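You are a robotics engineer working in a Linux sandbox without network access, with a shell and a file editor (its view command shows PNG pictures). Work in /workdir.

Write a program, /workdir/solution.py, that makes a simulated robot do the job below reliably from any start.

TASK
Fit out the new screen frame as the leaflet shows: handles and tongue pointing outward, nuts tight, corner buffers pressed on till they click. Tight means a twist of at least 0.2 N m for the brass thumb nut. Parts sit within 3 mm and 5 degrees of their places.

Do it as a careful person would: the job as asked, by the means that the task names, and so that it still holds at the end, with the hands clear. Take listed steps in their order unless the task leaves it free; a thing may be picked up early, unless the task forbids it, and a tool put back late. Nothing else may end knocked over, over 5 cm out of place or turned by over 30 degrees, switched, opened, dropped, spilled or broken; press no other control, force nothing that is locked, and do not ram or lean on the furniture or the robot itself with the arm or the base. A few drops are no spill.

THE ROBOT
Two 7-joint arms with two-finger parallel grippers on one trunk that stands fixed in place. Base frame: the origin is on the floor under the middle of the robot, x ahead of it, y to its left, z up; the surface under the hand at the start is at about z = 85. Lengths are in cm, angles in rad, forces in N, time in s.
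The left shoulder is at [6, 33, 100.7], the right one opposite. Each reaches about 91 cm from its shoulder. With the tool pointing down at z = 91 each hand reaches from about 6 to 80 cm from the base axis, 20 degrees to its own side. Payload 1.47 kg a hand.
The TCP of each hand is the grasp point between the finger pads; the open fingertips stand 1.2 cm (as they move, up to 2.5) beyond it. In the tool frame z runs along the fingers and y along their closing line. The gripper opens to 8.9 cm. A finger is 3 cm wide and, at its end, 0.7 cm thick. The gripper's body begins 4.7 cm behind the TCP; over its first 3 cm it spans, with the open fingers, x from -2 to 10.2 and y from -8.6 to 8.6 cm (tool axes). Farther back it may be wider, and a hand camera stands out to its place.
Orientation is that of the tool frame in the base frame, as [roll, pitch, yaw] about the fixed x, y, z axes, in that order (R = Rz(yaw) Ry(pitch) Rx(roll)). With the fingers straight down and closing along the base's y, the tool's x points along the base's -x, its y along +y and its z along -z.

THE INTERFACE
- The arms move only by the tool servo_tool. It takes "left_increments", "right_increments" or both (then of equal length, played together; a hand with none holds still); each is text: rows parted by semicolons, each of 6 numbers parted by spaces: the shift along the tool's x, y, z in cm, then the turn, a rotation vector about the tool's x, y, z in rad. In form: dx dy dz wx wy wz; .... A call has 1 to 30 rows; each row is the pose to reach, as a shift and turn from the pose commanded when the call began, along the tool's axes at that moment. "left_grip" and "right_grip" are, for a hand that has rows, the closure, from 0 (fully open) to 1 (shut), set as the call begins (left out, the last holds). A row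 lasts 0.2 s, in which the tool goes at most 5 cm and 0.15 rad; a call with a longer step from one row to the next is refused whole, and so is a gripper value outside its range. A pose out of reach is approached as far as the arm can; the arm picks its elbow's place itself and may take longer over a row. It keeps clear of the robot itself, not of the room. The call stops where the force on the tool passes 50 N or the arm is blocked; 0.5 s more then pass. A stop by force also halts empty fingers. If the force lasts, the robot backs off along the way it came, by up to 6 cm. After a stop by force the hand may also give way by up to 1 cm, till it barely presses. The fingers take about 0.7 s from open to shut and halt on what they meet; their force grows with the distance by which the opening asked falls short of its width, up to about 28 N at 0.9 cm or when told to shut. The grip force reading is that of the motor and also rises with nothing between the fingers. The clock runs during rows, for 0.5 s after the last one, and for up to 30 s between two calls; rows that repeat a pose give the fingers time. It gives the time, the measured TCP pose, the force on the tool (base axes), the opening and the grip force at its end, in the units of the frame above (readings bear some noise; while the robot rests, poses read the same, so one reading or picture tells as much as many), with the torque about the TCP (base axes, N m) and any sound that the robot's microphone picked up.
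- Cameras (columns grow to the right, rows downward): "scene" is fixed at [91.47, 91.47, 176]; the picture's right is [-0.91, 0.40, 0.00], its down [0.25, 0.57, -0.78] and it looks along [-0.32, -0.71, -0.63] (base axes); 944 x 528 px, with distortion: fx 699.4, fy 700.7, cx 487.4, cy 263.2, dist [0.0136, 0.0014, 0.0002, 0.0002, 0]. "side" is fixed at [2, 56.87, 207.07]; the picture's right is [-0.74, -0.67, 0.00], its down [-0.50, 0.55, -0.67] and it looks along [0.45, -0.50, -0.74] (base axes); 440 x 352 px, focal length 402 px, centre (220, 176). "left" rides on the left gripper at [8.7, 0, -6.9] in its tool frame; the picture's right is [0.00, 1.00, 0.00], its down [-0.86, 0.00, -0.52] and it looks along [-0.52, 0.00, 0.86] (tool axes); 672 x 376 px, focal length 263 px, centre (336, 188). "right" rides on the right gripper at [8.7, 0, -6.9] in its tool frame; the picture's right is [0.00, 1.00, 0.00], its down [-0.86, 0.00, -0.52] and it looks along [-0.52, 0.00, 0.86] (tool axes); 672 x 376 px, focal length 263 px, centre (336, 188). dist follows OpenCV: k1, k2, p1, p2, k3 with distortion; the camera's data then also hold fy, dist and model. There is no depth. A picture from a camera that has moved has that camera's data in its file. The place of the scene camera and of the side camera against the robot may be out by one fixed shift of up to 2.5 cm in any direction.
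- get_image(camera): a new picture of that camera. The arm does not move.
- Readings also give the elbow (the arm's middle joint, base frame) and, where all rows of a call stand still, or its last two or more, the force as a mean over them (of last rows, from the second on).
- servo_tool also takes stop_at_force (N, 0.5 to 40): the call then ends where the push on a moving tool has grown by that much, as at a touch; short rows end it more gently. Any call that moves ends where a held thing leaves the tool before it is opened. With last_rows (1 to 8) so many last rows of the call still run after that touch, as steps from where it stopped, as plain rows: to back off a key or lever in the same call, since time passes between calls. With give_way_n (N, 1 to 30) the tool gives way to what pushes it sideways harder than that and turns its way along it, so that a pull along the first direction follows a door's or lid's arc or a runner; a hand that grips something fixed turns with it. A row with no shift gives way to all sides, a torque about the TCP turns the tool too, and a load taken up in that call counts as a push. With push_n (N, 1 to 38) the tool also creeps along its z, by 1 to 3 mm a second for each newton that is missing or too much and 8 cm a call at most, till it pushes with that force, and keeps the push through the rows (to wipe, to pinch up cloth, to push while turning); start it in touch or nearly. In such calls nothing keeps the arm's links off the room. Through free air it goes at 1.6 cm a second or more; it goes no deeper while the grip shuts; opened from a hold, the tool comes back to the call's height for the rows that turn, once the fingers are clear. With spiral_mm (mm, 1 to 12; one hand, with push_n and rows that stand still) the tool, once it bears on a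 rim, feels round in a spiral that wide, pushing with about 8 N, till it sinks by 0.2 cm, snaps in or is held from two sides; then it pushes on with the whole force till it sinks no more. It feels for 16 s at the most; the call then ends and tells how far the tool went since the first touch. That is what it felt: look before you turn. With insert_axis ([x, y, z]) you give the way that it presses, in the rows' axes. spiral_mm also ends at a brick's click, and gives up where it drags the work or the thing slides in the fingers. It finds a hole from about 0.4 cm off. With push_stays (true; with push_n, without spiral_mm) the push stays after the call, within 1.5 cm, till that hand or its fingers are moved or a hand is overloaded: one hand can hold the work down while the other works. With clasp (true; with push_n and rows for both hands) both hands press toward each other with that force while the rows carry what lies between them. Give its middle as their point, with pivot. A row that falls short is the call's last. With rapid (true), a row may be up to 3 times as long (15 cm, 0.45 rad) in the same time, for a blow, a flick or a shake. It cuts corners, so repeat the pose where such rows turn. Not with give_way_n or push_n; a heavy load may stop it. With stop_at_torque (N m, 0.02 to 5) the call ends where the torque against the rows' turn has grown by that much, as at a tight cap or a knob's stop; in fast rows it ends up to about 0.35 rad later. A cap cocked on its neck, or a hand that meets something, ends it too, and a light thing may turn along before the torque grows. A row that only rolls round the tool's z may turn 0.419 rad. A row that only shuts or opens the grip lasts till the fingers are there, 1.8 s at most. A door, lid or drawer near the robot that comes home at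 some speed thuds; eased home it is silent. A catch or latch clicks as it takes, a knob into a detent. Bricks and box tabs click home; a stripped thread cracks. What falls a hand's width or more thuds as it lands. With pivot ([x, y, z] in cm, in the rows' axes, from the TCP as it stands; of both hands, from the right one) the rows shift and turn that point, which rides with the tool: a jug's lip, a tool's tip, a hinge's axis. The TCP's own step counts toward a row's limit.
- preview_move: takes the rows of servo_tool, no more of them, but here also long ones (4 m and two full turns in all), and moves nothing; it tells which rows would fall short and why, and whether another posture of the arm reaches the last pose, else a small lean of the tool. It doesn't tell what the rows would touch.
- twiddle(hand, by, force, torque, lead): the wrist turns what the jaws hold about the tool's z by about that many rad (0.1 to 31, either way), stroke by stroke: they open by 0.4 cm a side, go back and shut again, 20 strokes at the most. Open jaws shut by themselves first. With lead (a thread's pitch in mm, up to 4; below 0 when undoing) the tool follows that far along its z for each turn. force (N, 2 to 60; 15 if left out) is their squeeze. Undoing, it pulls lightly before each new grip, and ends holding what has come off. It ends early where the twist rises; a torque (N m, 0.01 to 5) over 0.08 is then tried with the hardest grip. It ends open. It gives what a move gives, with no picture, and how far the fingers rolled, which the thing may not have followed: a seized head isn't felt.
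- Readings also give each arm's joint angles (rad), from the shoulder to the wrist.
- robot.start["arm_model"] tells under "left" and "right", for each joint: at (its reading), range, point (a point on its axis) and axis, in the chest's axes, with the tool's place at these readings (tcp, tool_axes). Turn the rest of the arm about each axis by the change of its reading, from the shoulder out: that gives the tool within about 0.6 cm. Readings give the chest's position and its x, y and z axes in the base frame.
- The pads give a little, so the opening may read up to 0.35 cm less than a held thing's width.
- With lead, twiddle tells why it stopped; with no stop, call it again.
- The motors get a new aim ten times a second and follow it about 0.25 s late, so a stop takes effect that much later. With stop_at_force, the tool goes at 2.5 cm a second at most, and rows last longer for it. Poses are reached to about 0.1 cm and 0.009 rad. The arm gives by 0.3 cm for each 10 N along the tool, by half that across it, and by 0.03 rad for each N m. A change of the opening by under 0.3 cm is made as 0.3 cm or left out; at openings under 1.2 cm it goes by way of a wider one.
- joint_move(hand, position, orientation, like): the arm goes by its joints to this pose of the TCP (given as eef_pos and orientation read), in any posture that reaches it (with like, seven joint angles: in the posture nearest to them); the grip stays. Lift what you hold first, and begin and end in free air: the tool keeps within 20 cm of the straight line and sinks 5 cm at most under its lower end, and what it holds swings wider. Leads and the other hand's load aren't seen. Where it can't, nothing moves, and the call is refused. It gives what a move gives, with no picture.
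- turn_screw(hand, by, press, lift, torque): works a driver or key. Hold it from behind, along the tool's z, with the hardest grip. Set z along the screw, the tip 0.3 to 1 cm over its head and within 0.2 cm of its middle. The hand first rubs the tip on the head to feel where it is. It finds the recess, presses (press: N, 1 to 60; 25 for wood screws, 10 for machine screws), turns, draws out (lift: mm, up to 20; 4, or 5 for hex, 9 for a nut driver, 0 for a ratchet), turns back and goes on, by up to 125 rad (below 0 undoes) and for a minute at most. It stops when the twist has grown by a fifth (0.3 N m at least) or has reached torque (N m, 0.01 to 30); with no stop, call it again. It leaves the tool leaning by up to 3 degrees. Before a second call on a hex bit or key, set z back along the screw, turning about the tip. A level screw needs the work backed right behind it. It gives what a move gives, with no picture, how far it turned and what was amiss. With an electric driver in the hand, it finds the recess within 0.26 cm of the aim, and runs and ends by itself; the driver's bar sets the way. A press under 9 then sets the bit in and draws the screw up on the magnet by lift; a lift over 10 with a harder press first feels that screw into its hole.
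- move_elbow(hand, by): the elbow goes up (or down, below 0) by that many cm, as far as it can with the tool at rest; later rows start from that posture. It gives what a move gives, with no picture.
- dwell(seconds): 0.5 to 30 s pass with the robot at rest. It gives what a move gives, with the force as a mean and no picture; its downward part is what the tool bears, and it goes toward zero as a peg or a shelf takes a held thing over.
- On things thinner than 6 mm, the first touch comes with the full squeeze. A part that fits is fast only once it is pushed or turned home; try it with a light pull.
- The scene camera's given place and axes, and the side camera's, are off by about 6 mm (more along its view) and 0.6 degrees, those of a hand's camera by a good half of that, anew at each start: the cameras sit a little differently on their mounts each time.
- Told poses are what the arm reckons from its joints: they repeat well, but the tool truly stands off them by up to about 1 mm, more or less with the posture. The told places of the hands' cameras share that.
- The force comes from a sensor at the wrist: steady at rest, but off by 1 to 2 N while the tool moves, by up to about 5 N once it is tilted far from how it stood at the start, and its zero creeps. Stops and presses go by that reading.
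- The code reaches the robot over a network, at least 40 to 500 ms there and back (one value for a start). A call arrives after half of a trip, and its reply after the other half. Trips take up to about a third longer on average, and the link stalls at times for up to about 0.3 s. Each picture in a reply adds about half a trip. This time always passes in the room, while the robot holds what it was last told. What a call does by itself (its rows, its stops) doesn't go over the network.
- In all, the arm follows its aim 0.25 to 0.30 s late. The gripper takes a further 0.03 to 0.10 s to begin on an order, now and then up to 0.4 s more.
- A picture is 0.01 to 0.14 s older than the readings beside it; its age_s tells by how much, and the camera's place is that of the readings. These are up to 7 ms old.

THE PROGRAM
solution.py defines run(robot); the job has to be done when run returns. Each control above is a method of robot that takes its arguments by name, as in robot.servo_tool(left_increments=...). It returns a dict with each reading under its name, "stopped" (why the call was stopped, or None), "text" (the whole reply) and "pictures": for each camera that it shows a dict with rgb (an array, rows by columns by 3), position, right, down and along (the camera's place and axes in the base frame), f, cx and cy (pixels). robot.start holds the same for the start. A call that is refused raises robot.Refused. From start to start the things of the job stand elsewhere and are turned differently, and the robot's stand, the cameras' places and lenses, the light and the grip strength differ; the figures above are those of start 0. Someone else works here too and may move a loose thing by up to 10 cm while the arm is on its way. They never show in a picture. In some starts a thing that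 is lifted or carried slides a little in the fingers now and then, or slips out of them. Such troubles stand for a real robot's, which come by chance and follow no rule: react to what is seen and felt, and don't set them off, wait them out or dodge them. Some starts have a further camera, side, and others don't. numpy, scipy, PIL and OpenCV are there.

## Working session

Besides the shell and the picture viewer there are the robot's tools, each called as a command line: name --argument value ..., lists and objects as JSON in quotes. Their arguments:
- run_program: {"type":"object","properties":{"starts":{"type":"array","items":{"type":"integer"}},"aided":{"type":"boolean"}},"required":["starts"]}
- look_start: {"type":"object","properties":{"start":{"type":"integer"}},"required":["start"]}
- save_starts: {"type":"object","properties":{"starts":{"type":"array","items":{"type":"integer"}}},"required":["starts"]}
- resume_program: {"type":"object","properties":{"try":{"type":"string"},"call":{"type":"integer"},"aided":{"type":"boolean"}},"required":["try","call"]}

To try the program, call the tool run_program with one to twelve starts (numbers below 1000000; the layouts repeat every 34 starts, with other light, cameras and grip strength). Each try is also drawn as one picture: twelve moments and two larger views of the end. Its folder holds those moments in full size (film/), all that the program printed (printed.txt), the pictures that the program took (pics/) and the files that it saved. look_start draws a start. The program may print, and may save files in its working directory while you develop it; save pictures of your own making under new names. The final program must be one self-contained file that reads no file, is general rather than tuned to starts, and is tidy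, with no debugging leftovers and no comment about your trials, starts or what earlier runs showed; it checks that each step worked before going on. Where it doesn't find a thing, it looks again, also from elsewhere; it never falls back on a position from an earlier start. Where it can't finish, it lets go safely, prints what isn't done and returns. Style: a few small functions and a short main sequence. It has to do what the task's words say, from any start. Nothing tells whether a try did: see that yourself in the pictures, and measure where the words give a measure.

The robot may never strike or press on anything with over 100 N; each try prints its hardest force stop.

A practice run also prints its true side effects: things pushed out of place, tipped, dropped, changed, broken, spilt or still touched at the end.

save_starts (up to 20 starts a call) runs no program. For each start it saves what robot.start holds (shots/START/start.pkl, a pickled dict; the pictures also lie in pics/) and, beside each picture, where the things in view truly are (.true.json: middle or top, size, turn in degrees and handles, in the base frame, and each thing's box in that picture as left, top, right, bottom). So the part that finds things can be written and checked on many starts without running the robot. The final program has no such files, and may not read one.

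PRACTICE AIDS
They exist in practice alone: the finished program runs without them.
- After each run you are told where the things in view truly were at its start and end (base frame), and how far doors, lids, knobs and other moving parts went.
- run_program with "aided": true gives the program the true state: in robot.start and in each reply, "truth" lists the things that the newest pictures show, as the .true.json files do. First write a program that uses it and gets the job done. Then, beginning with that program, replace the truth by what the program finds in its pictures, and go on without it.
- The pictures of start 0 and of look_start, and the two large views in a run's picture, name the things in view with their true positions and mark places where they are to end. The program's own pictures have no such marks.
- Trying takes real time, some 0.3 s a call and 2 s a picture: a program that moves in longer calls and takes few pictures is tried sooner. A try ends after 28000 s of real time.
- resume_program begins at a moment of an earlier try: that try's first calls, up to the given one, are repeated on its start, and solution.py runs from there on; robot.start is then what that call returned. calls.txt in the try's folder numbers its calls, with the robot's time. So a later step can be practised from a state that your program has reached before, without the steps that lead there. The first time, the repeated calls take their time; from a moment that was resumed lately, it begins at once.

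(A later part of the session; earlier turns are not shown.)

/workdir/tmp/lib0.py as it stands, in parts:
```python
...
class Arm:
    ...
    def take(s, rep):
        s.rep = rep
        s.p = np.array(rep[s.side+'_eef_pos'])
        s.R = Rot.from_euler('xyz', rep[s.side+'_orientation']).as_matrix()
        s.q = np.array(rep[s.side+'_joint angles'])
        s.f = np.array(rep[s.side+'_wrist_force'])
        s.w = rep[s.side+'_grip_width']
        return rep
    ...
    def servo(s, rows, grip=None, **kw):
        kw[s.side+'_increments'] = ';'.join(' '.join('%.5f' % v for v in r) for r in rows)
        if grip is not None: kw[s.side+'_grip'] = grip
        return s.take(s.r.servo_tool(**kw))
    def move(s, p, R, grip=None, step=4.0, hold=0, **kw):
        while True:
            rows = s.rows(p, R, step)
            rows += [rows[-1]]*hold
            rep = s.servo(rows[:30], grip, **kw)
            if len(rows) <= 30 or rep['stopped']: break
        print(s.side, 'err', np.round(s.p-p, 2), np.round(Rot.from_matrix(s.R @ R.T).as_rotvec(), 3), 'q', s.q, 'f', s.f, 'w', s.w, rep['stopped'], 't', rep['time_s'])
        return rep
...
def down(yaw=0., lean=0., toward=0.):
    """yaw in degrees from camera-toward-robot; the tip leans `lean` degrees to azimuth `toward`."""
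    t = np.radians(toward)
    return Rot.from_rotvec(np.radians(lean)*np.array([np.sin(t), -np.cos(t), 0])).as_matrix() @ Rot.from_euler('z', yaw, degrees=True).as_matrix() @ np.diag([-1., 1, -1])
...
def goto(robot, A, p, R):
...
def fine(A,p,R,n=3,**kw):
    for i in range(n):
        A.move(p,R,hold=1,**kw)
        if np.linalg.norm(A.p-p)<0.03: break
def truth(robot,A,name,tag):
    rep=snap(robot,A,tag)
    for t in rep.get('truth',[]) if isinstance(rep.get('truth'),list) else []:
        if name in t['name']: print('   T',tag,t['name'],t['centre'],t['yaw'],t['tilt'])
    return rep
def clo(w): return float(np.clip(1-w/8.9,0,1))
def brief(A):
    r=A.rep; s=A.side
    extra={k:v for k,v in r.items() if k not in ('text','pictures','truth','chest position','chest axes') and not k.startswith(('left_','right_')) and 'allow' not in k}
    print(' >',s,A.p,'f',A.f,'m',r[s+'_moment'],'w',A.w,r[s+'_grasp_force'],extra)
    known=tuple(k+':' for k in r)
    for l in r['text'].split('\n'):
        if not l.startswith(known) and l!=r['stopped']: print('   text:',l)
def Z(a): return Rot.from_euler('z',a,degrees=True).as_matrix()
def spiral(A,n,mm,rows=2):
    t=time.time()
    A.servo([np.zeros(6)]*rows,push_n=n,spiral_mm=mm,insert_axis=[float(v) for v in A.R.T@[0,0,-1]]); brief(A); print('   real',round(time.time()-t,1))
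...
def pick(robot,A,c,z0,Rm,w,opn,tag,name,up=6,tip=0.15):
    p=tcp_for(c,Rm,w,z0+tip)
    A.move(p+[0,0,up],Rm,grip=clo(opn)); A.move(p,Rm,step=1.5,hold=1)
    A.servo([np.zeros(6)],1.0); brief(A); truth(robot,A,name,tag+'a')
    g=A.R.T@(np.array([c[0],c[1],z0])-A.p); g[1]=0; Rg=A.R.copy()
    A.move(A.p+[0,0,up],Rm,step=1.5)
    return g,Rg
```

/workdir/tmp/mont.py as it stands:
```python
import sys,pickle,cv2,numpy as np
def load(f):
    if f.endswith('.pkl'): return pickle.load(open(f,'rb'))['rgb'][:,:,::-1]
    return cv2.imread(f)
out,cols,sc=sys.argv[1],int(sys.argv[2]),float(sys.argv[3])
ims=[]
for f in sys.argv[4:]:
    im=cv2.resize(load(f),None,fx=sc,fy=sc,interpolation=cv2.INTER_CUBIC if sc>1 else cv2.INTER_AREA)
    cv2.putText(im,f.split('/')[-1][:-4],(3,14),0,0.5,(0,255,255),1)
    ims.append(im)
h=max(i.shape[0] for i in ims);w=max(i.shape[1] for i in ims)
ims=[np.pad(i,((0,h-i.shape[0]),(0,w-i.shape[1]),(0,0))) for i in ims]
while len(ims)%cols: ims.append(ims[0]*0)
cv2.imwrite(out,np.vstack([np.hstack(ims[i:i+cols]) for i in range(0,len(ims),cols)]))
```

View /workdir/tmp/a.png

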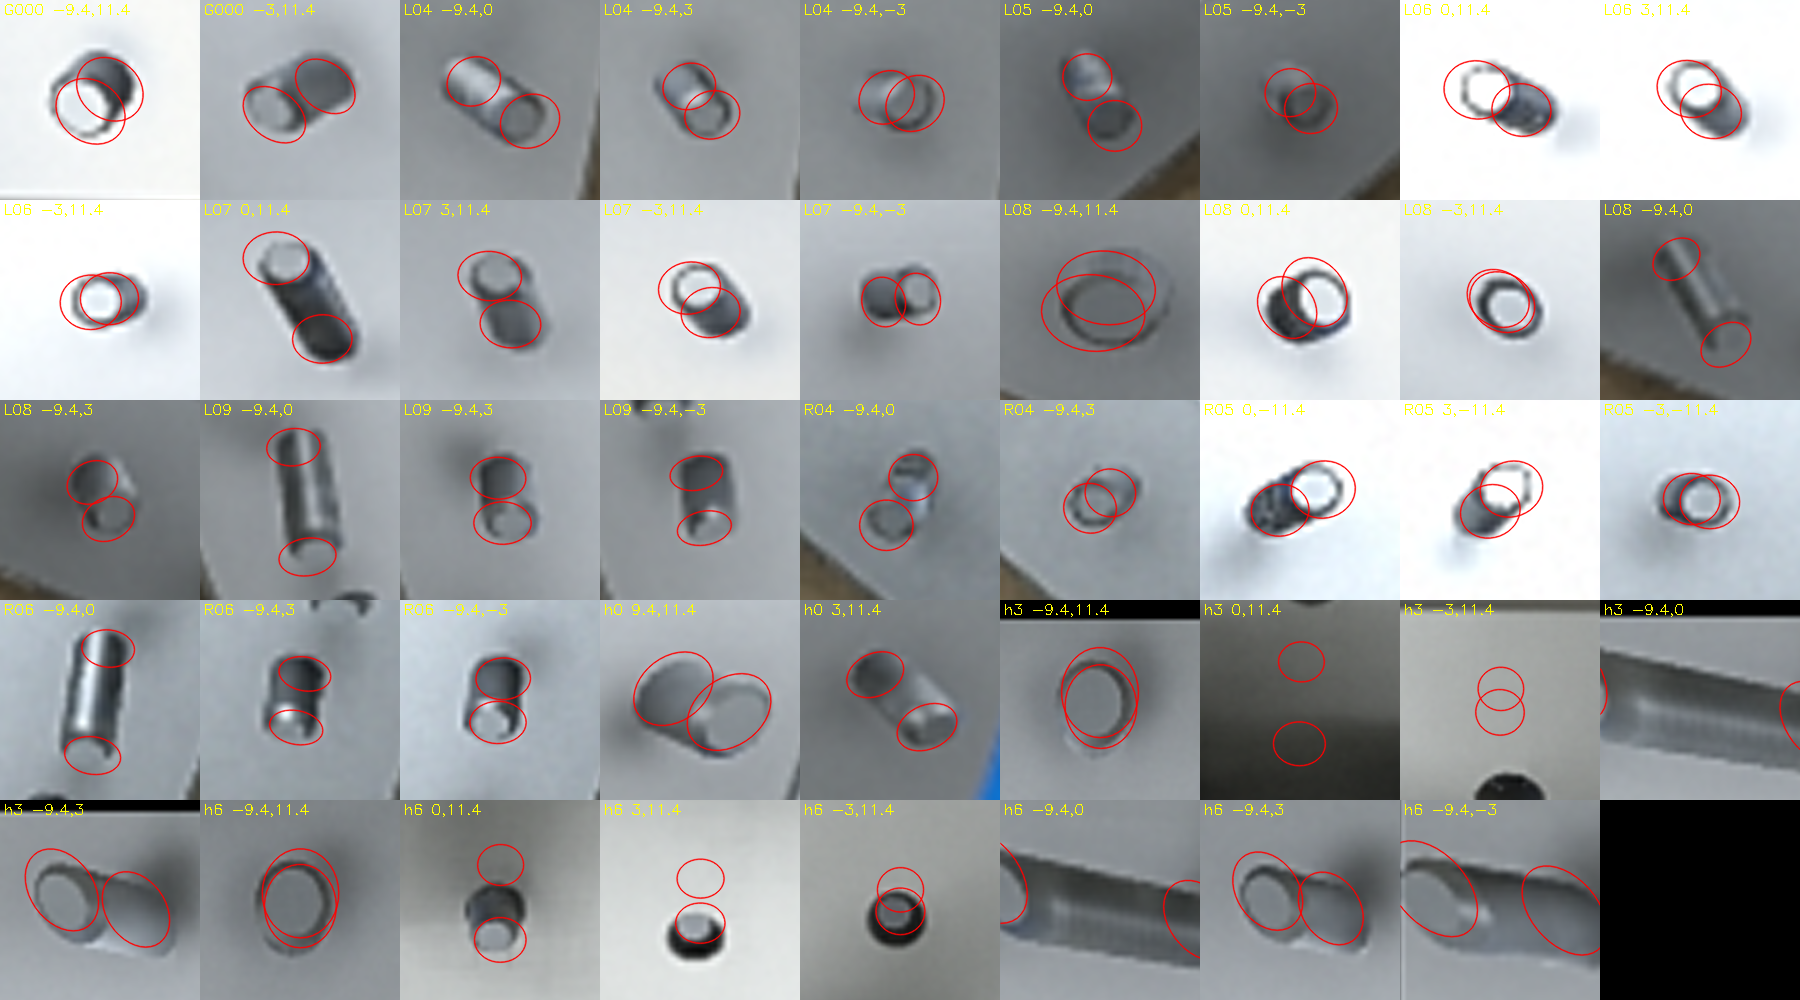

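View /workdir/tmp/b.png

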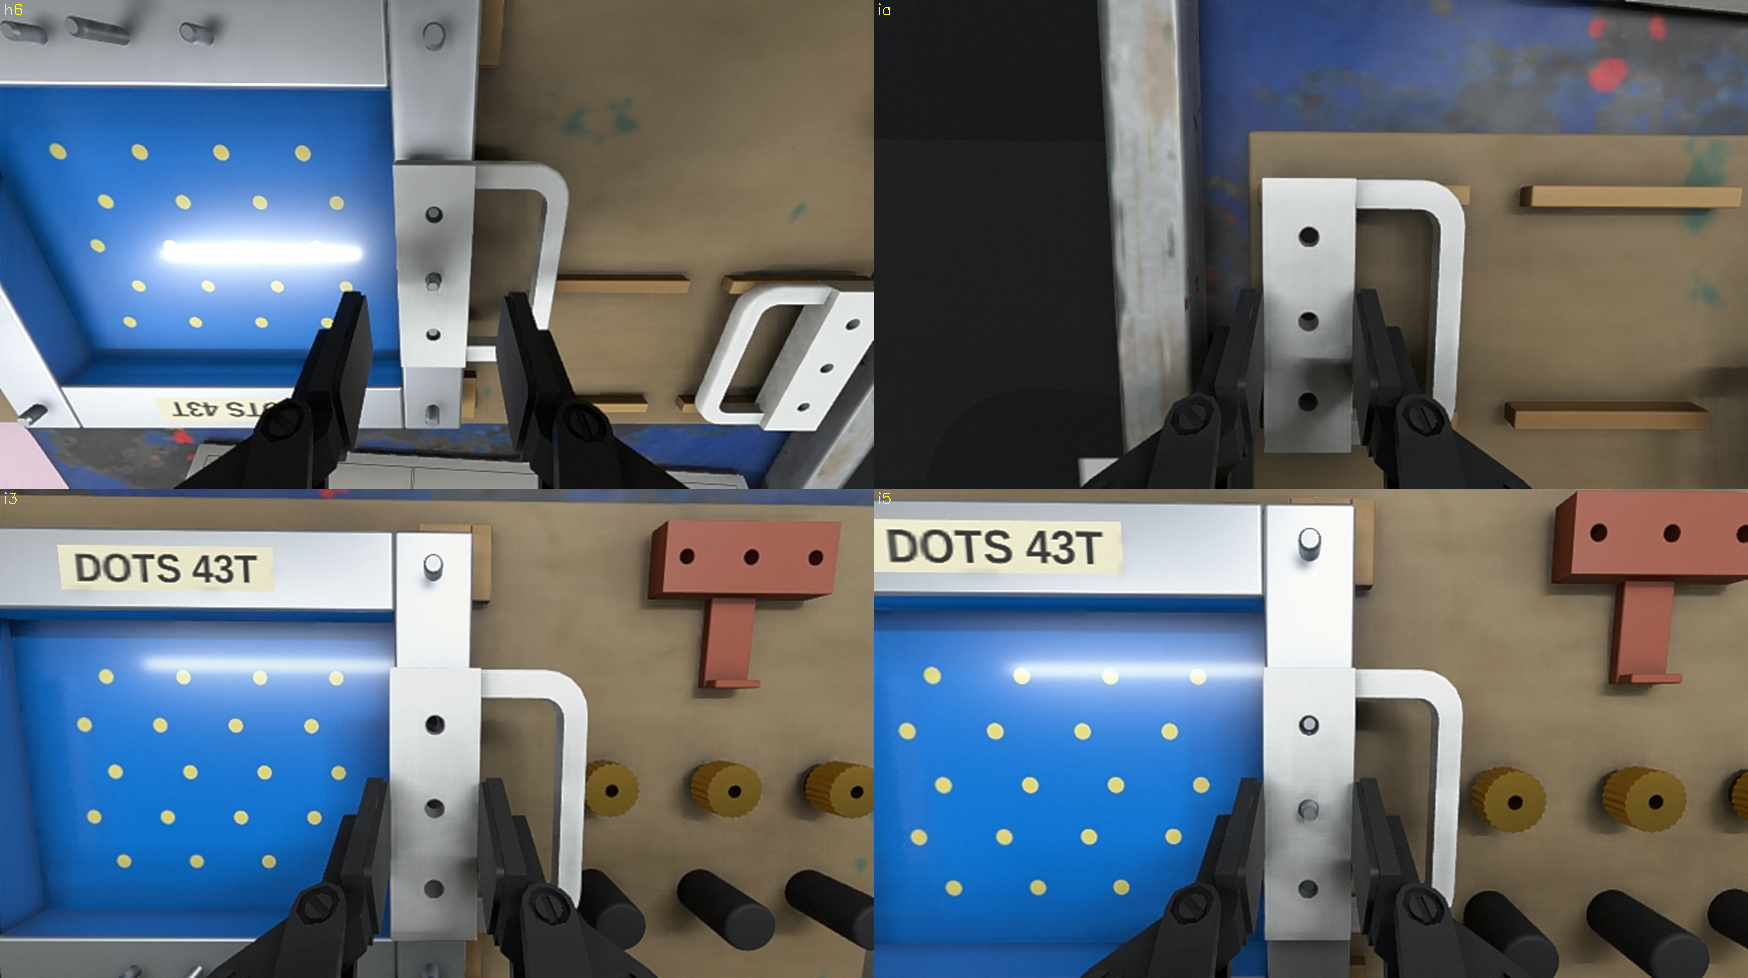

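```bash
cd /workdir; tail -2 runs/009_start3/calls.txt; sed -i "s/    extra={k:v for k,v in r.items() if k not in ('text'/    extra={k:v for k,v in r.items() if not k.startswith('stopped in') and k not in ('text'/" tmp/lib0.py; cat tmp/lib0.py > solution.py; cat >> solution.py <<'E'
def run(robot):
    L, R = Arm(robot, 'left'), Arm(robot, 'right')
    L.servo([np.zeros(6)],clo(4.6)); L.move(L.p+[-2,0,6],L.R)
    L.move([45,35,105],down(180))
    goto(robot,R,[55,-25,105],down(180))
    g,Rg=pick(robot,R,[78,-25],86.2,down(180,15),8.0,8.9,'t','tongue')
    Rm=Rg; p=np.array([58.2,1.0,88.6])-Rm@g
    R.move(R.p+[0,0,2],Rm)
    R.move(p+[0,0,5.5],Rm)
    fine(R,p+[0,0,2.4],Rm,n=2); truth(robot,R,'tongue','t3')
    R.move(p+[0,0,-.3],Rm,step=0.3,stop_at_force=6); brief(R); print(R.p-p)
    if R.p[2]-p[2]>0.3: spiral(R,12,3)
    truth(robot,R,'tongue','t5')
    R.servo([np.zeros(6)],0); R.move(R.p+[0,0,6],R.R); truth(robot,R,'tongue','t6')
    R.move([64,-19,97],down(180))
    g,Rg=pick(robot,R,[67,-19],86.2,down(180),2.6,4.2,'n','nut',up=7,tip=0.3)
    Rm=down(180); p=np.array([67.5,-10.3,90.5])-Rm@g
    R.move(p+[0,0,2],Rm)
    fine(R,p+[0,0,0.5],Rm,n=2); truth(robot,R,'nut','n3')
    R.move(p+[0,0,-1],Rm,step=0.2,stop_at_force=4); brief(R); print(R.p-p); truth(robot,R,'nut','n4')
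E
```

```text
40 68.4 s servo_tool
41 68.5 s get_image
```

resume_program --try "runs/009_start3" --call 41 --aided true

```text
start 3: the program ran to its end; ended at 125 s after 31 calls; force stops 0; side effects: none; picture: runs/010_start3/film.png
truly, at the start (base frame, cm): screen handle middle [74.0, 32.5, 87.6], turned -90.0 degrees; screen handle middle [74.0, 22.2, 87.6], turned -90.0 degrees; register tongue middle [75.8, -25.0, 86.8], turned 180.0 degrees; brass thumb nut middle [67.0, -19.0, 87.0], turned -90.0 degrees; brass thumb nut middle [67.0, -25.0, 87.0], turned -90.0 degrees; brass thumb nut middle [67.0, -31.0, 87.0], turned -90.0 degrees; corner buffer middle [61.0, 34.5, 87.8], turned -90.0 degrees; corner buffer middle [61.0, -19.0, 87.8], turned -90.0 degrees; corner buffer middle [61.0, -25.0, 87.8], turned -90.0 degrees; corner buffer middle [61.0, -31.0, 87.8], turned -90.0 degrees
truly, at the end (base frame, cm): screen handle middle [67.5, -12.3, 89.2], turned -90.0 degrees; screen handle middle [67.5, 14.3, 89.2], turned 90.0 degrees; register tongue middle [55.9, 1.0, 89.2], turned 180.0 degrees; brass thumb nut middle [66.7, -19.1, 87.0], turned -90.0 degrees; brass thumb nut middle [66.9, -25.0, 87.0], turned -90.0 degrees; brass thumb nut middle [66.9, -31.0, 87.0], turned -90.0 degrees; corner buffer middle [61.0, 34.5, 87.8], turned -90.0 degrees; corner buffer middle [60.9, -19.0, 87.8], turned -90.0 degrees; corner buffer middle [60.9, -25.0, 87.8], turned -90.0 degrees; corner buffer middle [60.9, -31.0, 87.8], turned -90.0 degrees; new screen frame middle [67.5, 1.0, 88.3], turned -90.0 degrees; screen parts board middle [64.9, 1.0, 86.0], turned -90.0 degrees; small squeegee middle [53.7, 57.0, 88.4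], turned -90.0 degrees; fabric panel middle [97.0, -24.2, 85.0], its own corners [[82.7, -28.9, 85.0], [111.5, -27.9, 85.0], [111.2, -16.9, 85.0], [82.3, -17.9, 85.0]], 100% lying open; screen leaflet middle [95.3, 15.1, 98.3], turned -95.0 degrees; sample screen middle [72.5, 57.0, 86.3], turned -90.0 degrees
80.0 0
right err [0.01 0.01 0.31] [-0.    -0.    -0.004] q [ 0.819  0.417 -0.223  1.751 -0.089  0.768  0.682] f [1.4 0.2 2.7] w 8.01 None t 107.1
 > right [57.8   1.01 90.63] f [1.4 0.2 2.7] m [-0.11, -0.03, 0.07] w 8.01 27.9 {'stopped': None, 'time_s': 107.1}
[0.01  0.013 0.01 ]
   T t5 register tongue [55.9, 1.0, 89.2] 180.0 0
right err [ 0.    0.02 -0.34] [-0.002  0.003  0.   ] q [ 0.817  0.36  -0.22   1.665 -0.093  0.915  0.67 ] f [ 0.2 -0.5 -0.4] w 8.89 None t 110.3
   T t6 register tongue [55.9, 1.0, 89.2] 180.0 0
right err [ 0.08 -0.02  0.  ] [ 0.002 -0.002  0.001] q [ 0.433  0.449 -0.257  1.45   0.117  1.257  0.162] f [ 0.1 -0.1  0.1] w 8.89 None t 112.5
right err [ 0.    0.02 -0.03] [-0.002  0.005  0.004] q [ 0.396  0.576 -0.248  1.283  0.138  1.306  0.147] f [-0.5  0.  -0.3] w 4.2 None t 113.9
right err [0.12 0.19 1.35] [ 0.02  -0.012  0.001] q [ 0.393  0.592 -0.229  1.424  0.159  1.126  0.133] f [-6.3 -1.6 17. ] w 4.29 None t 115.7
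 > right [ 67.22 -18.87  90.22] f [-3.   0.1 15.8] m [-0.01, 0.26, -0.02] w 0.0 21.9 {'stopped': None, 'time_s': 117.5}
   T na brass thumb nut [66.9, -19.0, 87.0] -90.0 0
   T na brass thumb nut [66.9, -25.0, 87.0] -90.0 0
   T na brass thumb nut [66.9, -31.0, 87.0] -90.0 0
right err [-0.2  -0.1  -3.45] [-0.007  0.    -0.003] q [ 0.398  0.578 -0.239  1.342  0.129  1.237  0.159] f [ 0.1 -0.1  0.8] w 0.0 stopped in row 4 (right hand): the held thing left the tool; the commanded pose is now the measured one t 119.0
right err [ 0.01 -0.02 -0.1 ] [-0.007  0.001  0.   ] q [ 0.466  0.724 -0.199  1.025  0.127  1.407  0.293] f [ 0.2 -0.4  0.2] w 0.0 None t 120.2
right err [-0.02  0.03  0.05] [ 0.005 -0.004  0.   ] q [ 0.466  0.71  -0.195  1.087  0.133  1.351  0.288] f [-0.5  0.  -0.1] w 0.0 None t 121.3
right err [ 0.   -0.01  0.02] [0.004 0.005 0.002] q [ 0.463  0.723 -0.194  1.066  0.134  1.368  0.288] f [0.1 0.4 0.2] w 0.0 None t 122.3
   T n3 brass thumb nut [66.7, -19.1, 87.0] -90.0 0
   T n3 brass thumb nut [66.9, -25.0, 87.0] -90.0 0
   T n3 brass thumb nut [66.9, -31.0, 87.0] -90.0 0
right err [-0.01  0.06  0.04] [-0.004 -0.005  0.002] q [ 0.473  0.716 -0.195  1.122  0.127  1.312  0.291] f [-0.4  0.2  0.4] w 0.0 None t 124.8
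 > right [ 67.74 -10.24  93.56] f [-0.4  0.2  0.4] m [-0.02, -0.07, 0.0] w 0.0 22.2 {'stopped': None, 'time_s': 124.8}
[-0.008  0.06  -0.958]
   T n4 brass thumb nut [66.7, -19.1, 87.0] -90.0 0
   T n4 brass thumb nut [66.9, -25.0, 87.0] -90.0 0
   T n4 brass thumb nut [66.9, -31.0, 87.0] -90.0 0
```

```bash
cd /workdir; head -22 runs/010_start3/printed.txt|cut -c1-260; python3 tmp/mont.py tmp/b.png 3 0.95 runs/010_start3/{ta,t3,t5,t6,na,n3}.pkl; cat runs/010_start3/calls.txt | tr '\n' ';'
```

```text
left err [-0.15  0.05 -0.75] [ 0.004  0.008 -0.008] q [ 0.806  0.674 -0.145  1.22  -0.236  0.927  0.824] f [-0.3 -0.3  0.9] w 4.6 None t 82.7
left err [-0.1   0.02  0.02] [-0.004 -0.     0.002] q [ 0.433 -0.335 -0.414  2.11  -0.131  1.342  0.07 ] f [0.  0.  0.5] w 4.6 None t 86.1
right jump [ 0.04 -0.04  0.01] q [ 0.421  0.065 -0.271  1.728  0.017  1.356  0.15 ] None t 89.8
   want [ 0.19  0.06 -0.02  1.73  0.    1.35  0.16] real 8.5
right err [-0.01  0.07  0.07] [ 0.002 -0.003  0.   ] q [ 0.265  0.735 -0.234  1.157  0.152  1.002  0.047] f [ 0.2  0.1 -0.1] w 8.89 None t 92.0
right err [-0.01  0.01 -0.01] [ 0.002 -0.001  0.   ] q [ 0.265  0.778 -0.22   1.257  0.162  0.86   0.038] f [0.  0.  0.1] w 8.89 None t 93.8
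 > right [ 77.59 -25.    88.22] f [-0.4 -0.8  0.5] m [0.14, 0.05, 0.03] w 8.01 28.1 {'stopped': None, 'time_s': 95.6}
   T ta register tongue [75.7, -25.0, 86.8] 180.0 0
right err [ 0.05 -0.02 -0.01] [ 0.002 -0.001 -0.002] q [ 0.258  0.737 -0.225  1.154  0.147  1.005  0.049] f [ 0.5 -0.7 -2.4] w 8.01 None t 97.3
right err [-0.01 -0.01 -0.08] [ 0.     0.001 -0.002] q [ 0.255  0.731 -0.225  1.107  0.141  1.059  0.052] f [ 0.  -0.4 -3.2] w 8.01 None t 98.1
right err [-0.06 -0.06  0.04] [-0.007  0.001  0.005] q [ 0.827  0.36  -0.232  1.669 -0.093  0.911  0.661] f [ 0.  -0.2 -2.4] w 8.01 None t 101.4
right err [-0.03 -0.01 -0.03] [0.002 0.003 0.004] q [ 0.819  0.389 -0.225  1.721 -0.084  0.827  0.665] f [ 0.4 -0.2 -3. ] w 8.01 None t 103.2
right err [-0.02  0.02  0.02] [ 0.004 -0.008 -0.002] q [ 0.824  0.386 -0.229  1.73  -0.093  0.817  0.679] f [-0.1 -0.3 -2.4] w 8.01 None t 104.3
   T t3 register tongue [55.9, 1.0, 91.6] 180.0 0
right err [0.01 0.01 0.31] [-0.    -0.    -0.004] q [ 0.819  0.417 -0.223  1.751 -0.089  0.768  0.682] f [1.4 0.2 2.7] w 8.01 None t 107.1
 > right [57.8   1.01 90.63] f [1.4 0.2 2.7] m [-0.11, -0.03, 0.07] w 8.01 27.9 {'stopped': None, 'time_s': 107.1}
[0.01  0.013 0.01 ]
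   T t5 register tongue [55.9, 1.0, 89.2] 180.0 0
right err [ 0.    0.02 -0.34] [-0.002  0.003  0.   ] q [ 0.817  0.36  -0.22   1.665 -0.093  0.915  0.67 ] f [ 0.2 -0.5 -0.4] w 8.89 None t 110.3
   T t6 register tongue [55.9, 1.0, 89.2] 180.0 0
right err [ 0.08 -0.02  0.  ] [ 0.002 -0.002  0.001] q [ 0.433  0.449 -0.257  1.45   0.117  1.257  0.162] f [ 0.1 -0.1  0.1] w 8.89 None t 112.5
right err [ 0.    0.02 -0.03] [-0.002  0.005  0.004] q [ 0.396  0.576 -0.248  1.283  0.138  1.306  0.147] f [-0.5  0.  -0.3] w 4.2 None t 113.9
1 3.9 s joint_move;2 6.5 s servo_tool;3 7.6 s dwell;4 8.8 s dwell;5 10.6 s servo_tool;6 11.7 s servo_tool;7 12.7 s servo_tool;8 12.9 s get_image;9 14.6 s servo_tool;10 15.9 s servo_tool;11 16.0 s get_image;12 17.7 s servo_tool;13 17.9 s get_image;14 21.4 s servo_tool;15 25.0 s servo_tool;16 26.1 s servo_tool;17 27.2 s servo_tool;18 27.3 s get_image;19 29.0 s servo_tool;20 33.0 s servo_tool;21 34.6 s servo_tool;22 34.8 s get_image;23 36.3 s servo_tool;24 37.4 s servo_tool;25 37.5 s get_image;26 41.1 s servo_tool;27 44.5 s servo_tool;28 46.4 s servo_tool;29 49.0 s servo_tool;30 50.3 s servo_tool;31 50.4 s get_image;32 51.9 s servo_tool;33 52.8 s servo_tool;34 56.6 s servo_tool;35 58.5 s servo_tool;36 59.5 s servo_tool;37 59.6 s get_image;38 62.3 s servo_tool;39 62.5 s get_image;40 79.8 s servo_tool;41 79.9 s get_image;42 81.5 s servo_tool;43 82.7 s servo_tool;44 86.1 s servo_tool;45 89.8 s joint_move;46 92.0 s servo_tool;47 93.8 s servo_tool;48 95.6 s servo_tool;49 95.7 s get_image;50 97.3 s servo_tool;51 98.1 s servo_tool;52 101.4 s servo_tool;53 103.2 s servo_tool;54 104.3 s servo_tool;55 104.4 s get_image;56 107.1 s servo_tool;57 107.3 s get_image;58 109.2 s servo_tool;59 110.3 s servo_tool;60 110.4 s get_image;61 112.5 s servo_tool;62 113.9 s servo_tool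;63 115.7 s servo_tool;64 117.5 s servo_tool;65 117.7 s get_image;66 119.0 s servo_tool;67 120.2 s servo_tool;68 121.3 s servo_tool;69 122.3 s servo_tool;70 122.5 s get_image;71 124.8 s servo_tool;72 124.9 s get_image;
```

View /workdir/tmp/b.png

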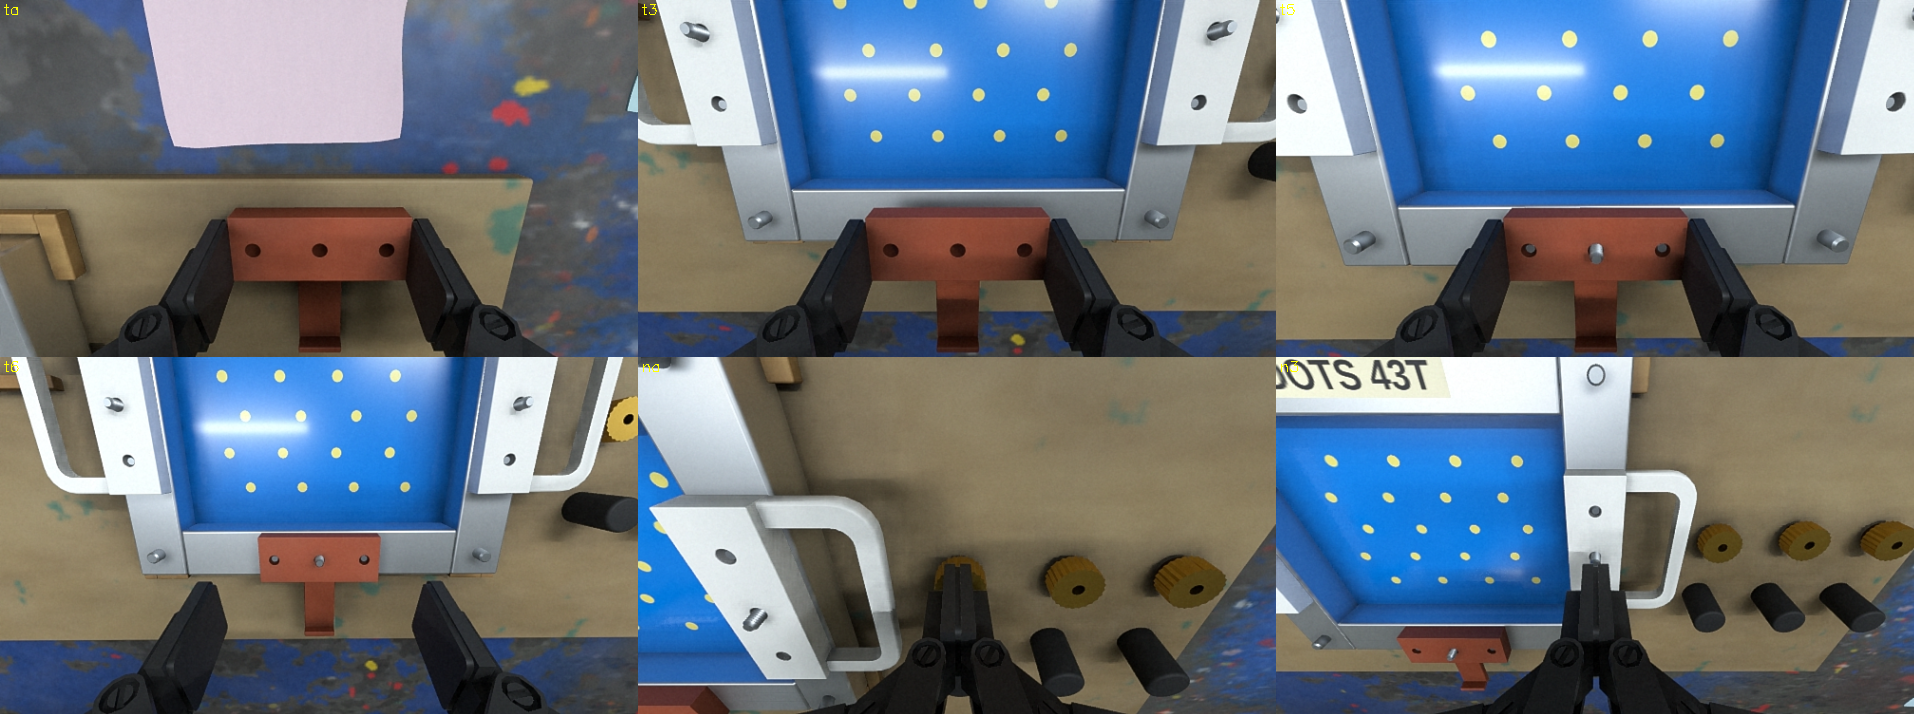

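```bash
cd /workdir; cat tmp/lib0.py > solution.py; cat >> solution.py <<'E'
def run(robot):
    L, R = Arm(robot, 'left'), Arm(robot, 'right')
    R.move([67,-19,96],down(90))
    g,Rg=pick(robot,R,[67,-19],86.2,down(90),2.6,4.2,'n','nut',up=7,tip=0.4)
    Rm=down(120); p=np.array([67.5,-10.3,90.5])-Rm@g
    R.move(p+[0,0,2],Rm)
    fine(R,p+[0,0,0.5],Rm,n=2); truth(robot,R,'nut','n3')
    R.move(p+[0,0,-1],Rm,step=0.2,stop_at_force=4); brief(R); print(R.p-p); truth(robot,R,'nut','n4')
    t=time.time()
    R.take(robot.twiddle(hand='right',by=6.3,lead=1.0,torque=0.3)); brief(R); print(time.time()-t, R.q); truth(robot,R,'nut','n5')
E
```

```text
(no output)
```

resume_program --try "runs/010_start3" --call 61 --aided true

```text
start 3: the program ran to its end; ended at 157 s after 14 calls; force stops 0; side effects: none; picture: runs/011_start3/film.png
truly, at the start (base frame, cm): screen handle middle [74.0, 32.5, 87.6], turned -90.0 degrees; screen handle middle [74.0, 22.2, 87.6], turned -90.0 degrees; register tongue middle [75.8, -25.0, 86.8], turned 180.0 degrees; brass thumb nut middle [67.0, -19.0, 87.0], turned -90.0 degrees; brass thumb nut middle [67.0, -25.0, 87.0], turned -90.0 degrees; brass thumb nut middle [67.0, -31.0, 87.0], turned -90.0 degrees; corner buffer middle [61.0, 34.5, 87.8], turned -90.0 degrees; corner buffer middle [61.0, -19.0, 87.8], turned -90.0 degrees; corner buffer middle [61.0, -25.0, 87.8], turned -90.0 degrees; corner buffer middle [61.0, -31.0, 87.8], turned -90.0 degrees
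truly, at the end (base frame, cm): screen handle middle [67.5, -12.3, 89.2], turned -89.0 degrees; screen handle middle [67.5, 14.3, 89.2], turned 90.0 degrees; register tongue middle [55.9, 1.0, 89.2], turned -180.0 degrees; brass thumb nut middle [67.5, -10.3, 91.1], turned -61.0 degrees; brass thumb nut middle [66.9, -25.0, 87.0], turned -90.0 degrees; brass thumb nut middle [66.9, -31.0, 87.0], turned -90.0 degrees; corner buffer middle [61.0, 34.5, 87.8], turned -90.0 degrees; corner buffer middle [60.9, -19.0, 87.8], turned -90.0 degrees; corner buffer middle [60.9, -25.0, 87.8], turned -90.0 degrees; corner buffer middle [60.9, -31.0, 87.8], turned -90.0 degrees; new screen frame middle [67.5, 1.0, 88.3], turned -90.0 degrees; screen parts board middle [64.9, 1.0, 86.0], turned -90.0 degrees; small squeegee middle [53.7, 57.0, 88.4], turned -90.0 degrees; fabric panel middle [97.0, -24.2, 85.0], its own corners [[82.7, -28.9, 85.0], [111.5, -27.9, 85.0], [111.2, -16.9, 85.0], [82.3, -17.9, 85.0]], 100% lying open; screen leaflet middle [95.3, 15.1, 98.3], turned -95.0 degrees; sample screen middle [72.5, 57.0, 86.3], turned -90.0 degrees
.518  1.288  0.295  1.319  1.642] f [-0.3  0.   0.2] w 8.89 None t 115.9
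right err [-0.01  0.01  0.02] [0.005 0.002 0.009] q [ 0.572  0.609 -0.513  1.285  0.3    1.323  1.625] f [0.2 0.  0.2] w 4.2 None t 116.8
right err [ 0.01 -0.06 -0.05] [-0.005  0.004 -0.001] q [ 0.583  0.656 -0.494  1.417  0.318  1.152  1.618] f [-0.4 -0.3 -0.1] w 4.2 None t 118.7
 > right [ 67.01 -19.06  89.04] f [-0.1 -0.1  0. ] m [0.03, -0.02, 0.0] w 2.73 28.3 {'stopped': None, 'time_s': 120.5}
   T na brass thumb nut [67.0, -19.0, 87.0] -90.0 1
   T na brass thumb nut [66.9, -25.0, 87.0] -90.0 0
   T na brass thumb nut [66.9, -31.0, 87.0] -90.0 0
right err [-0.01 -0.03  0.03] [ 0.003  0.002 -0.002] q [ 0.564  0.607 -0.503  1.286  0.291  1.321  1.637] f [ 0.   0.  -0.2] w 2.73 None t 122.5
right err [-0.01  0.   -0.06] [-0.005 -0.002 -0.002] q [ 0.571  0.723 -0.37   1.089  0.243  1.368  1.286] f [ 0.6 -0.2 -1. ] w 2.73 None t 124.2
right err [-0.06  0.03  0.05] [ 0.004 -0.002 -0.002] q [ 0.572  0.721 -0.365  1.133  0.25   1.326  1.279] f [-0.3  0.1 -0.6] w 2.73 None t 125.2
right err [ 0.06 -0.01  0.02] [-0.001 -0.002  0.005] q [ 0.571  0.728 -0.365  1.122  0.246  1.33   1.276] f [0.  0.5 0.2] w 2.73 None t 126.3
   T n3 brass thumb nut [67.5, -10.2, 91.8] -60.0 1
   T n3 brass thumb nut [66.9, -25.0, 87.0] -90.0 0
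   T n3 brass thumb nut [66.9, -31.0, 87.0] -90.0 0
right err [-0.03 -0.04  0.92] [0.002 0.    0.   ] q [ 0.571  0.728 -0.363  1.14   0.248  1.316  1.278] f [-0.1  0.   0.4] w 2.68 stopped in row 6 (right hand): the force on the tool changed by as much as was asked; the commanded pose now lies on the row's line, as far along as the tool got t 128.3
 > right [ 67.51 -10.4   93.26] f [-0.1  0.   0.4] m [-0.02, 0.01, 0.0] w 2.68 27.7 {'stopped': "stopped in row 6 (right hand): the force on the tool changed by as much as was asked; the commanded pose now lies on the row's line, as far along as the tool got", 'time_s': 128.3}
[-0.027 -0.036 -0.08 ]
   T n4 brass thumb nut [67.5, -10.3, 91.2] -60.0 0
   T n4 brass thumb nut [66.9, -25.0, 87.0] -90.0 0
   T n4 brass thumb nut [66.9, -31.0, 87.0] -90.0 0
 > right [ 67.47 -10.3   93.16] f [ 0.1 -0.1 -0.1] m [0.02, 0.01, 0.0] w 4.11 0.0 {'stopped': None, 'time_s': 156.3, 'fingers rolled': 6.301, 'strokes': 4}
78.28354287147522 [ 0.499  0.719 -0.244  1.133  0.178  1.316  1.339]
   T n5 brass thumb nut [67.5, -10.3, 91.1] -61.0 0
   T n5 brass thumb nut [66.9, -25.0, 87.0] -90.0 0
   T n5 brass thumb nut [66.9, -31.0, 87.0] -90.0 0
```

```bash
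cd /workdir; tail -2 runs/011_start3/calls.txt; cat tmp/lib0.py > solution.py; cat >> solution.py <<'E'
def roll(A,ang,dz=0,grip=None,wait=0,**kw):
    n=int(np.ceil(abs(ang)/0.41))
    rows=[np.zeros(6)]*wait+[np.array([0,0,dz,0,0,ang])*(i+1)/n for i in range(n)]
    t=time.time(); A.servo(rows,grip,**kw); brief(A); print('   q',A.q,'real',round(time.time()-t,1),A.rep.get("right joints allow a turn about the tool's z of"))
def run(robot):
    L, R = Arm(robot, 'left'), Arm(robot, 'right')
    print(R.rep.get("right joints allow a turn about the tool's z of"))
    roll(R,-1.0)
    for k in range(8):
        R.servo([np.zeros(6)],1.0)
        roll(R,4.6,0.073,stop_at_torque=0.1)
        st=R.rep['stopped']
        if k%2 or st: truth(robot,R,'nut','m%d'%k)
        if st: break
        R.servo([np.zeros(6)],clo(3.8))
        roll(R,-4.6)
E
```

```text
74 156.3 s twiddle
75 156.4 s get_image
```

resume_program --try "runs/011_start3" --call 74 --aided true

```text
start 3: the program ran to its end; ended at 213 s after 31 calls; force stops 0; side effects: ns nut0 is still touched; picture: runs/012_start3/film.png
truly, at the start (base frame, cm): screen handle middle [74.0, 32.5, 87.6], turned -90.0 degrees; screen handle middle [74.0, 22.2, 87.6], turned -90.0 degrees; register tongue middle [75.8, -25.0, 86.8], turned 180.0 degrees; brass thumb nut middle [67.0, -19.0, 87.0], turned -90.0 degrees; brass thumb nut middle [67.0, -25.0, 87.0], turned -90.0 degrees; brass thumb nut middle [67.0, -31.0, 87.0], turned -90.0 degrees; corner buffer middle [61.0, 34.5, 87.8], turned -90.0 degrees; corner buffer middle [61.0, -19.0, 87.8], turned -90.0 degrees; corner buffer middle [61.0, -25.0, 87.8], turned -90.0 degrees; corner buffer middle [61.0, -31.0, 87.8], turned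 -90.0 degrees
truly, at the end (base frame, cm): screen handle middle [67.5, -12.3, 89.2], turned -89.0 degrees; screen handle middle [67.5, 14.3, 89.2], turned 90.0 degrees; register tongue middle [55.9, 1.0, 89.2], turned -180.0 degrees; brass thumb nut middle [67.4, -10.3, 90.6], turned -66.0 degrees; brass thumb nut middle [66.9, -25.0, 87.0], turned -90.0 degrees; brass thumb nut middle [66.9, -31.0, 87.0], turned -90.0 degrees; corner buffer middle [61.0, 34.5, 87.8], turned -90.0 degrees; corner buffer middle [60.9, -19.0, 87.8], turned -90.0 degrees; corner buffer middle [60.9, -25.0, 87.8], turned -90.0 degrees; corner buffer middle [60.9, -31.0, 87.8], turned -90.0 degrees; new screen frame middle [67.4, 1.0, 88.3], turned -90.0 degrees; screen parts board middle [64.9, 1.0, 86.0], turned -90.0 degrees; small squeegee middle [53.7, 57.0, 88.4], turned -90.0 degrees; fabric panel middle [97.0, -24.2, 85.0], its own corners [[82.7, -28.9, 85.0], [111.5, -27.9, 85.0], [111.2, -16.9, 85.0], [82.3, -17.9, 85.0]], 100% lying open; screen leaflet middle [95.3, 15.1, 98.3], turned -95.0 degrees; sample screen middle [72.5, 57.0, 86.3], turned -90.0 degrees
 w 3.85 0.1 {'stopped': None, 'time_s': 174.6}
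   q [ 0.939  1.052 -1.25   1.079  0.976  1.571 -1.477] real 4.4 [4.538, -1.745]
 > right [ 67.48 -10.31  93.03] f [-0.1  0.4  0.5] m [-0.02, 0.07, 0.0] w 2.49 28.3 {'stopped': None, 'time_s': 179.0}
   q [ 0.972  1.244 -1.578  1.065  1.292  1.738  3.06 ] real 15.8 [0.0, -6.283]
 > right [ 67.44 -10.27  92.99] f [ 0.5 -0.3  0.2] m [0.06, 0.06, 0.0] w 3.85 0.1 {'stopped': None, 'time_s': 183.3}
   q [ 0.944  1.056 -1.255  1.084  0.983  1.571 -1.484] real 4.7 [4.538, -1.745]
 > right [ 67.43 -10.29  92.94] f [ 0.  -0.2  0.5] m [-0.01, -0.01, -0.02] w 2.53 27.8 {'stopped': None, 'time_s': 187.4}
   q [ 0.976  1.25  -1.585  1.072  1.3    1.742  3.06 ] real 14.5 [0.0, -6.283]
   T m3 brass thumb nut [67.4, -10.3, 90.8] 21.0 0
   T m3 brass thumb nut [66.9, -25.0, 87.0] -90.0 0
   T m3 brass thumb nut [66.9, -31.0, 87.0] -90.0 0
 > right [ 67.49 -10.34  92.99] f [-0.4  0.3  0.3] m [-0.04, -0.06, 0.0] w 3.85 0.1 {'stopped': None, 'time_s': 191.7}
   q [ 0.939  1.061 -1.257  1.077  0.983  1.576 -1.48 ] real 3.4 [4.538, -1.571]
 > right [ 67.51 -10.32  92.86] f [-0.7 -0.5  0.3] m [0.02, -0.11, -0.02] w 2.53 27.9 {'stopped': None, 'time_s': 195.8}
   q [ 0.972  1.25  -1.581  1.066  1.299  1.74   3.058] real 17.6 [0.0, -6.283]
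 > right [ 67.47 -10.3   92.84] f [ 0.4 -0.4 -0.5] m [0.06, 0.06, 0.01] w 3.85 0.0 {'stopped': None, 'time_s': 200.1}
   q [ 0.946  1.065 -1.264  1.082  0.988  1.573 -1.485] real 4.4 [4.538, -1.571]
 > right [ 67.47 -10.31  92.8 ] f [-0.1  0.2  0.2] m [-0.09, 0.03, 0.02] w 2.49 27.8 {'stopped': None, 'time_s': 204.3}
   q [ 0.974  1.253 -1.583  1.068  1.3    1.74   3.06 ] real 16.9 [0.0, -6.283]
   T m5 brass thumb nut [67.5, -10.3, 90.7] -159.0 0
   T m5 brass thumb nut [66.9, -25.0, 87.0] -90.0 0
   T m5 brass thumb nut [66.9, -31.0, 87.0] -90.0 0
 > right [ 67.43 -10.27  92.76] f [ 0.  -0.2 -0.2] m [0.02, -0.02, 0.0] w 3.85 0.1 {'stopped': None, 'time_s': 208.6}
   q [ 0.944  1.068 -1.267  1.082  0.997  1.576 -1.489] real 4.3 [4.538, -1.571]
 > right [ 67.49 -10.31  92.72] f [0.  0.6 0.7] m [-0.15, 0.05, -0.1] w 2.49 27.8 {'stopped': 'stopped in row 12 (right hand): the torque grew by the amount asked; the commanded pose is now the measured one', 'time_s': 213.0}
   q [ 0.974  1.251 -1.58   1.068  1.297  1.738  3.004] real 14.9 [0.0, -6.109]
   T m6 brass thumb nut [67.4, -10.3, 90.6] -66.0 0
   T m6 brass thumb nut [66.9, -25.0, 87.0] -90.0 0
   T m6 brass thumb nut [66.9, -31.0, 87.0] -90.0 0
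```

```bash
cd /workdir; tail -2 runs/012_start3/calls.txt; cat >> tmp/lib0.py <<'E'
def roll(A,ang,dz=0,grip=None,wait=0,step=0.41,hold=0,**kw):
    n=int(np.ceil(abs(ang)/step))
    rows=[np.zeros(6)]*wait+[np.array([0,0,dz,0,0,ang])*(i+1)/n for i in range(n)]
    rows+=[rows[-1]]*hold
    t=time.time(); A.servo(rows,grip,**kw); print('  roll %.2f'%ang,A.p,'yaw %.3f'%np.arctan2(A.R[1,0],A.R[0,0]),'f',A.f,'m',A.rep[A.side+'_moment'],'w',A.w,A.rep['stopped'],round(time.time()-t,1))
E
cat tmp/lib0.py > solution.py; cat >> solution.py <<'E'
def run(robot):
    L, R = Arm(robot, 'left'), Arm(robot, 'right')
    R.servo([np.zeros(6)],clo(3.8))
    roll(R,-3.6)
    R.servo([np.zeros(6)],1.0); brief(R)
    for k in range(12):
        roll(R,0.1,hold=1)
        if k%4==3: truth(robot,R,'nut','k%d'%k)
E
```

```text
104 213.0 s servo_tool
105 213.2 s get_image
```

resume_program --try "runs/012_start3" --call 104 --aided true

```text
start 3: the program ran to its end; ended at 231 s after 18 calls; force stops 0; side effects: ns nut0 is still touched; picture: runs/013_start3/film.png
truly, at the start (base frame, cm): screen handle middle [74.0, 32.5, 87.6], turned -90.0 degrees; screen handle middle [74.0, 22.2, 87.6], turned -90.0 degrees; register tongue middle [75.8, -25.0, 86.8], turned 180.0 degrees; brass thumb nut middle [67.0, -19.0, 87.0], turned -90.0 degrees; brass thumb nut middle [67.0, -25.0, 87.0], turned -90.0 degrees; brass thumb nut middle [67.0, -31.0, 87.0], turned -90.0 degrees; corner buffer middle [61.0, 34.5, 87.8], turned -90.0 degrees; corner buffer middle [61.0, -19.0, 87.8], turned -90.0 degrees; corner buffer middle [61.0, -25.0, 87.8], turned -90.0 degrees; corner buffer middle [61.0, -31.0, 87.8], turned -90.0 degrees
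truly, at the end (base frame, cm): screen handle middle [67.5, -12.3, 89.2], turned -89.0 degrees; screen handle middle [67.5, 14.3, 89.2], turned 90.0 degrees; register tongue middle [55.9, 1.0, 89.2], turned 180.0 degrees; brass thumb nut middle [67.4, -10.3, 90.6], turned -87.0 degrees; brass thumb nut middle [66.9, -25.0, 87.0], turned -90.0 degrees; corner buffer middle [61.0, 34.5, 87.8], turned -90.0 degrees; corner buffer middle [60.9, -19.0, 87.8], turned -90.0 degrees; corner buffer middle [60.9, -25.0, 87.8], turned -90.0 degrees; corner buffer middle [60.9, -31.0, 87.8], turned -90.0 degrees; new screen frame middle [67.4, 1.0, 88.3], turned -90.0 degrees; screen parts board middle [64.9, 1.0, 86.0], turned -90.0 degrees; small squeegee middle [53.7, 57.0, 88.4], turned -90.0 degrees; fabric panel middle [97.0, -24.2, 85.0], its own corners [[82.7, -28.9, 85.0], [111.5, -27.9, 85.0], [111.2, -16.9, 85.0], [82.3, -17.9, 85.0]], 100% lying open; screen leaflet middle [95.3, 15.1, 98.3], turned -95.0 degrees; sample screen middle [72.5, 57.0, 86.3], turned -90.0 degrees
  roll -3.60 [ 67.43 -10.3   92.7 ] yaw 0.478 f [ 0.4  0.1 -0.4] m [-0.02, 0.06, 0.0] w 3.85 None 3.3
 > right [ 67.45 -10.28  92.72] f [-0.1 -0.1  0.2] m [-0.03, -0.04, 0.0] w 2.68 28.4 {'stopped': None, 'time_s': 217.6}
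  roll 0.10 [ 67.45 -10.28  92.72] yaw 0.389 f [ 0.4 -0.2  0.1] m [-0.09, 0.0, 0.24] w 2.68 None 3.6
  roll 0.10 [ 67.46 -10.28  92.72] yaw 0.283 f [0.3 0.  0.1] m [-0.02, -0.02, 0.13] w 2.68 None 3.7
  roll 0.10 [ 67.46 -10.28  92.72] yaw 0.184 f [0.3 0.2 0.4] m [-0.05, 0.01, 0.1] w 2.68 None 4.8
  roll 0.10 [ 67.47 -10.28  92.72] yaw 0.082 f [0.7 0.5 0.3] m [-0.09, 0.01, 0.02] w 2.64 None 4.5
   T k3 brass thumb nut [67.4, -10.3, 90.6] -72.0 0
   T k3 brass thumb nut [66.9, -25.0, 87.0] -90.0 0
   T k3 brass thumb nut [66.9, -31.0, 87.0] -90.0 0
  roll 0.10 [ 67.47 -10.29  92.72] yaw -0.024 f [-0.2  0.4  0.1] m [-0.07, -0.02, -0.09] w 2.55 None 5.6
  roll 0.10 [ 67.48 -10.29  92.73] yaw -0.110 f [-0.3 -0.6  0.3] m [0.0, 0.08, 0.24] w 2.49 None 4.9
  roll 0.10 [ 67.49 -10.29  92.72] yaw -0.213 f [ 1.2 -0.3  0.3] m [-0.01, 0.02, 0.33] w 2.53 None 5.1
  roll 0.10 [ 67.49 -10.3   92.72] yaw -0.311 f [ 0.3 -0.9  0.2] m [0.04, 0.04, 0.44] w 2.53 None 5.8
   T k7 brass thumb nut [67.4, -10.3, 90.6] -84.0 0
   T k7 brass thumb nut [66.9, -25.0, 87.0] -90.0 0
  roll 0.10 [ 67.48 -10.31  92.72] yaw -0.410 f [-0.1 -1.2  0.1] m [0.13, -0.16, 0.34] w 2.55 None 5.9
  roll 0.10 [ 67.47 -10.32  92.72] yaw -0.510 f [-0.5 -0.3  1.1] m [-0.05, 0.1, 0.3] w 2.64 None 3.7
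  roll 0.10 [ 67.46 -10.32  92.71] yaw -0.613 f [-1.7 -0.2  1.6] m [-0.11, 0.1, 0.23] w 2.68 None 3.2
  roll 0.10 [ 67.46 -10.33  92.71] yaw -0.714 f [-1.4  0.   0.9] m [0.0, -0.09, 0.11] w 2.68 None 3.4
   T k11 brass thumb nut [67.4, -10.3, 90.6] -87.0 0
   T k11 brass thumb nut [66.9, -25.0, 87.0] -90.0 0
```

```bash
cd /workdir; cat tmp/lib0.py > solution.py; cat >> solution.py <<'E'
def run(robot):
    L, R = Arm(robot, 'left'), Arm(robot, 'right')
    R.servo([np.zeros(6)],clo(3.8))
    roll(R,-3.6)
    for k in range(2):
        t=time.time()
        R.take(robot.twiddle(hand='right',by=6.3,lead=1.0,torque=0.3)); brief(R); print(time.time()-t, R.q); truth(robot,R,'nut','n5')
    R.move(R.p+[0,0,3],R.R)
    R.move([61,-25,97],down(135))
    R.move([61,-25,97],down(135,20,-45))
    g,Rg=pick(robot,R,[60.9,-25],86.2,down(135,20,-45),2.4,3.8,'b','buffer',up=7,tip=1.0)
    Rm=Z(55)@Rg; p=np.array([76.75,-10.3,88.6])-Rm@g
    R.move(p+[0,0,5],Rm)
    fine(R,p+[0,0,1.4],Rm,n=2); truth(robot,R,'buffer','b3')
    R.move(p+[0,0,-.5],Rm,step=0.2,stop_at_force=4); brief(R); print(R.p-p); truth(robot,R,'buffer','b4')
    for n in (8,14,22):
        R.move(p+[0,0,-.8],Rm,step=0.15,stop_at_force=n); brief(R); print(R.p-p); truth(robot,R,'buffer','b5%d'%n)
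E
```

```text
(no output)
```

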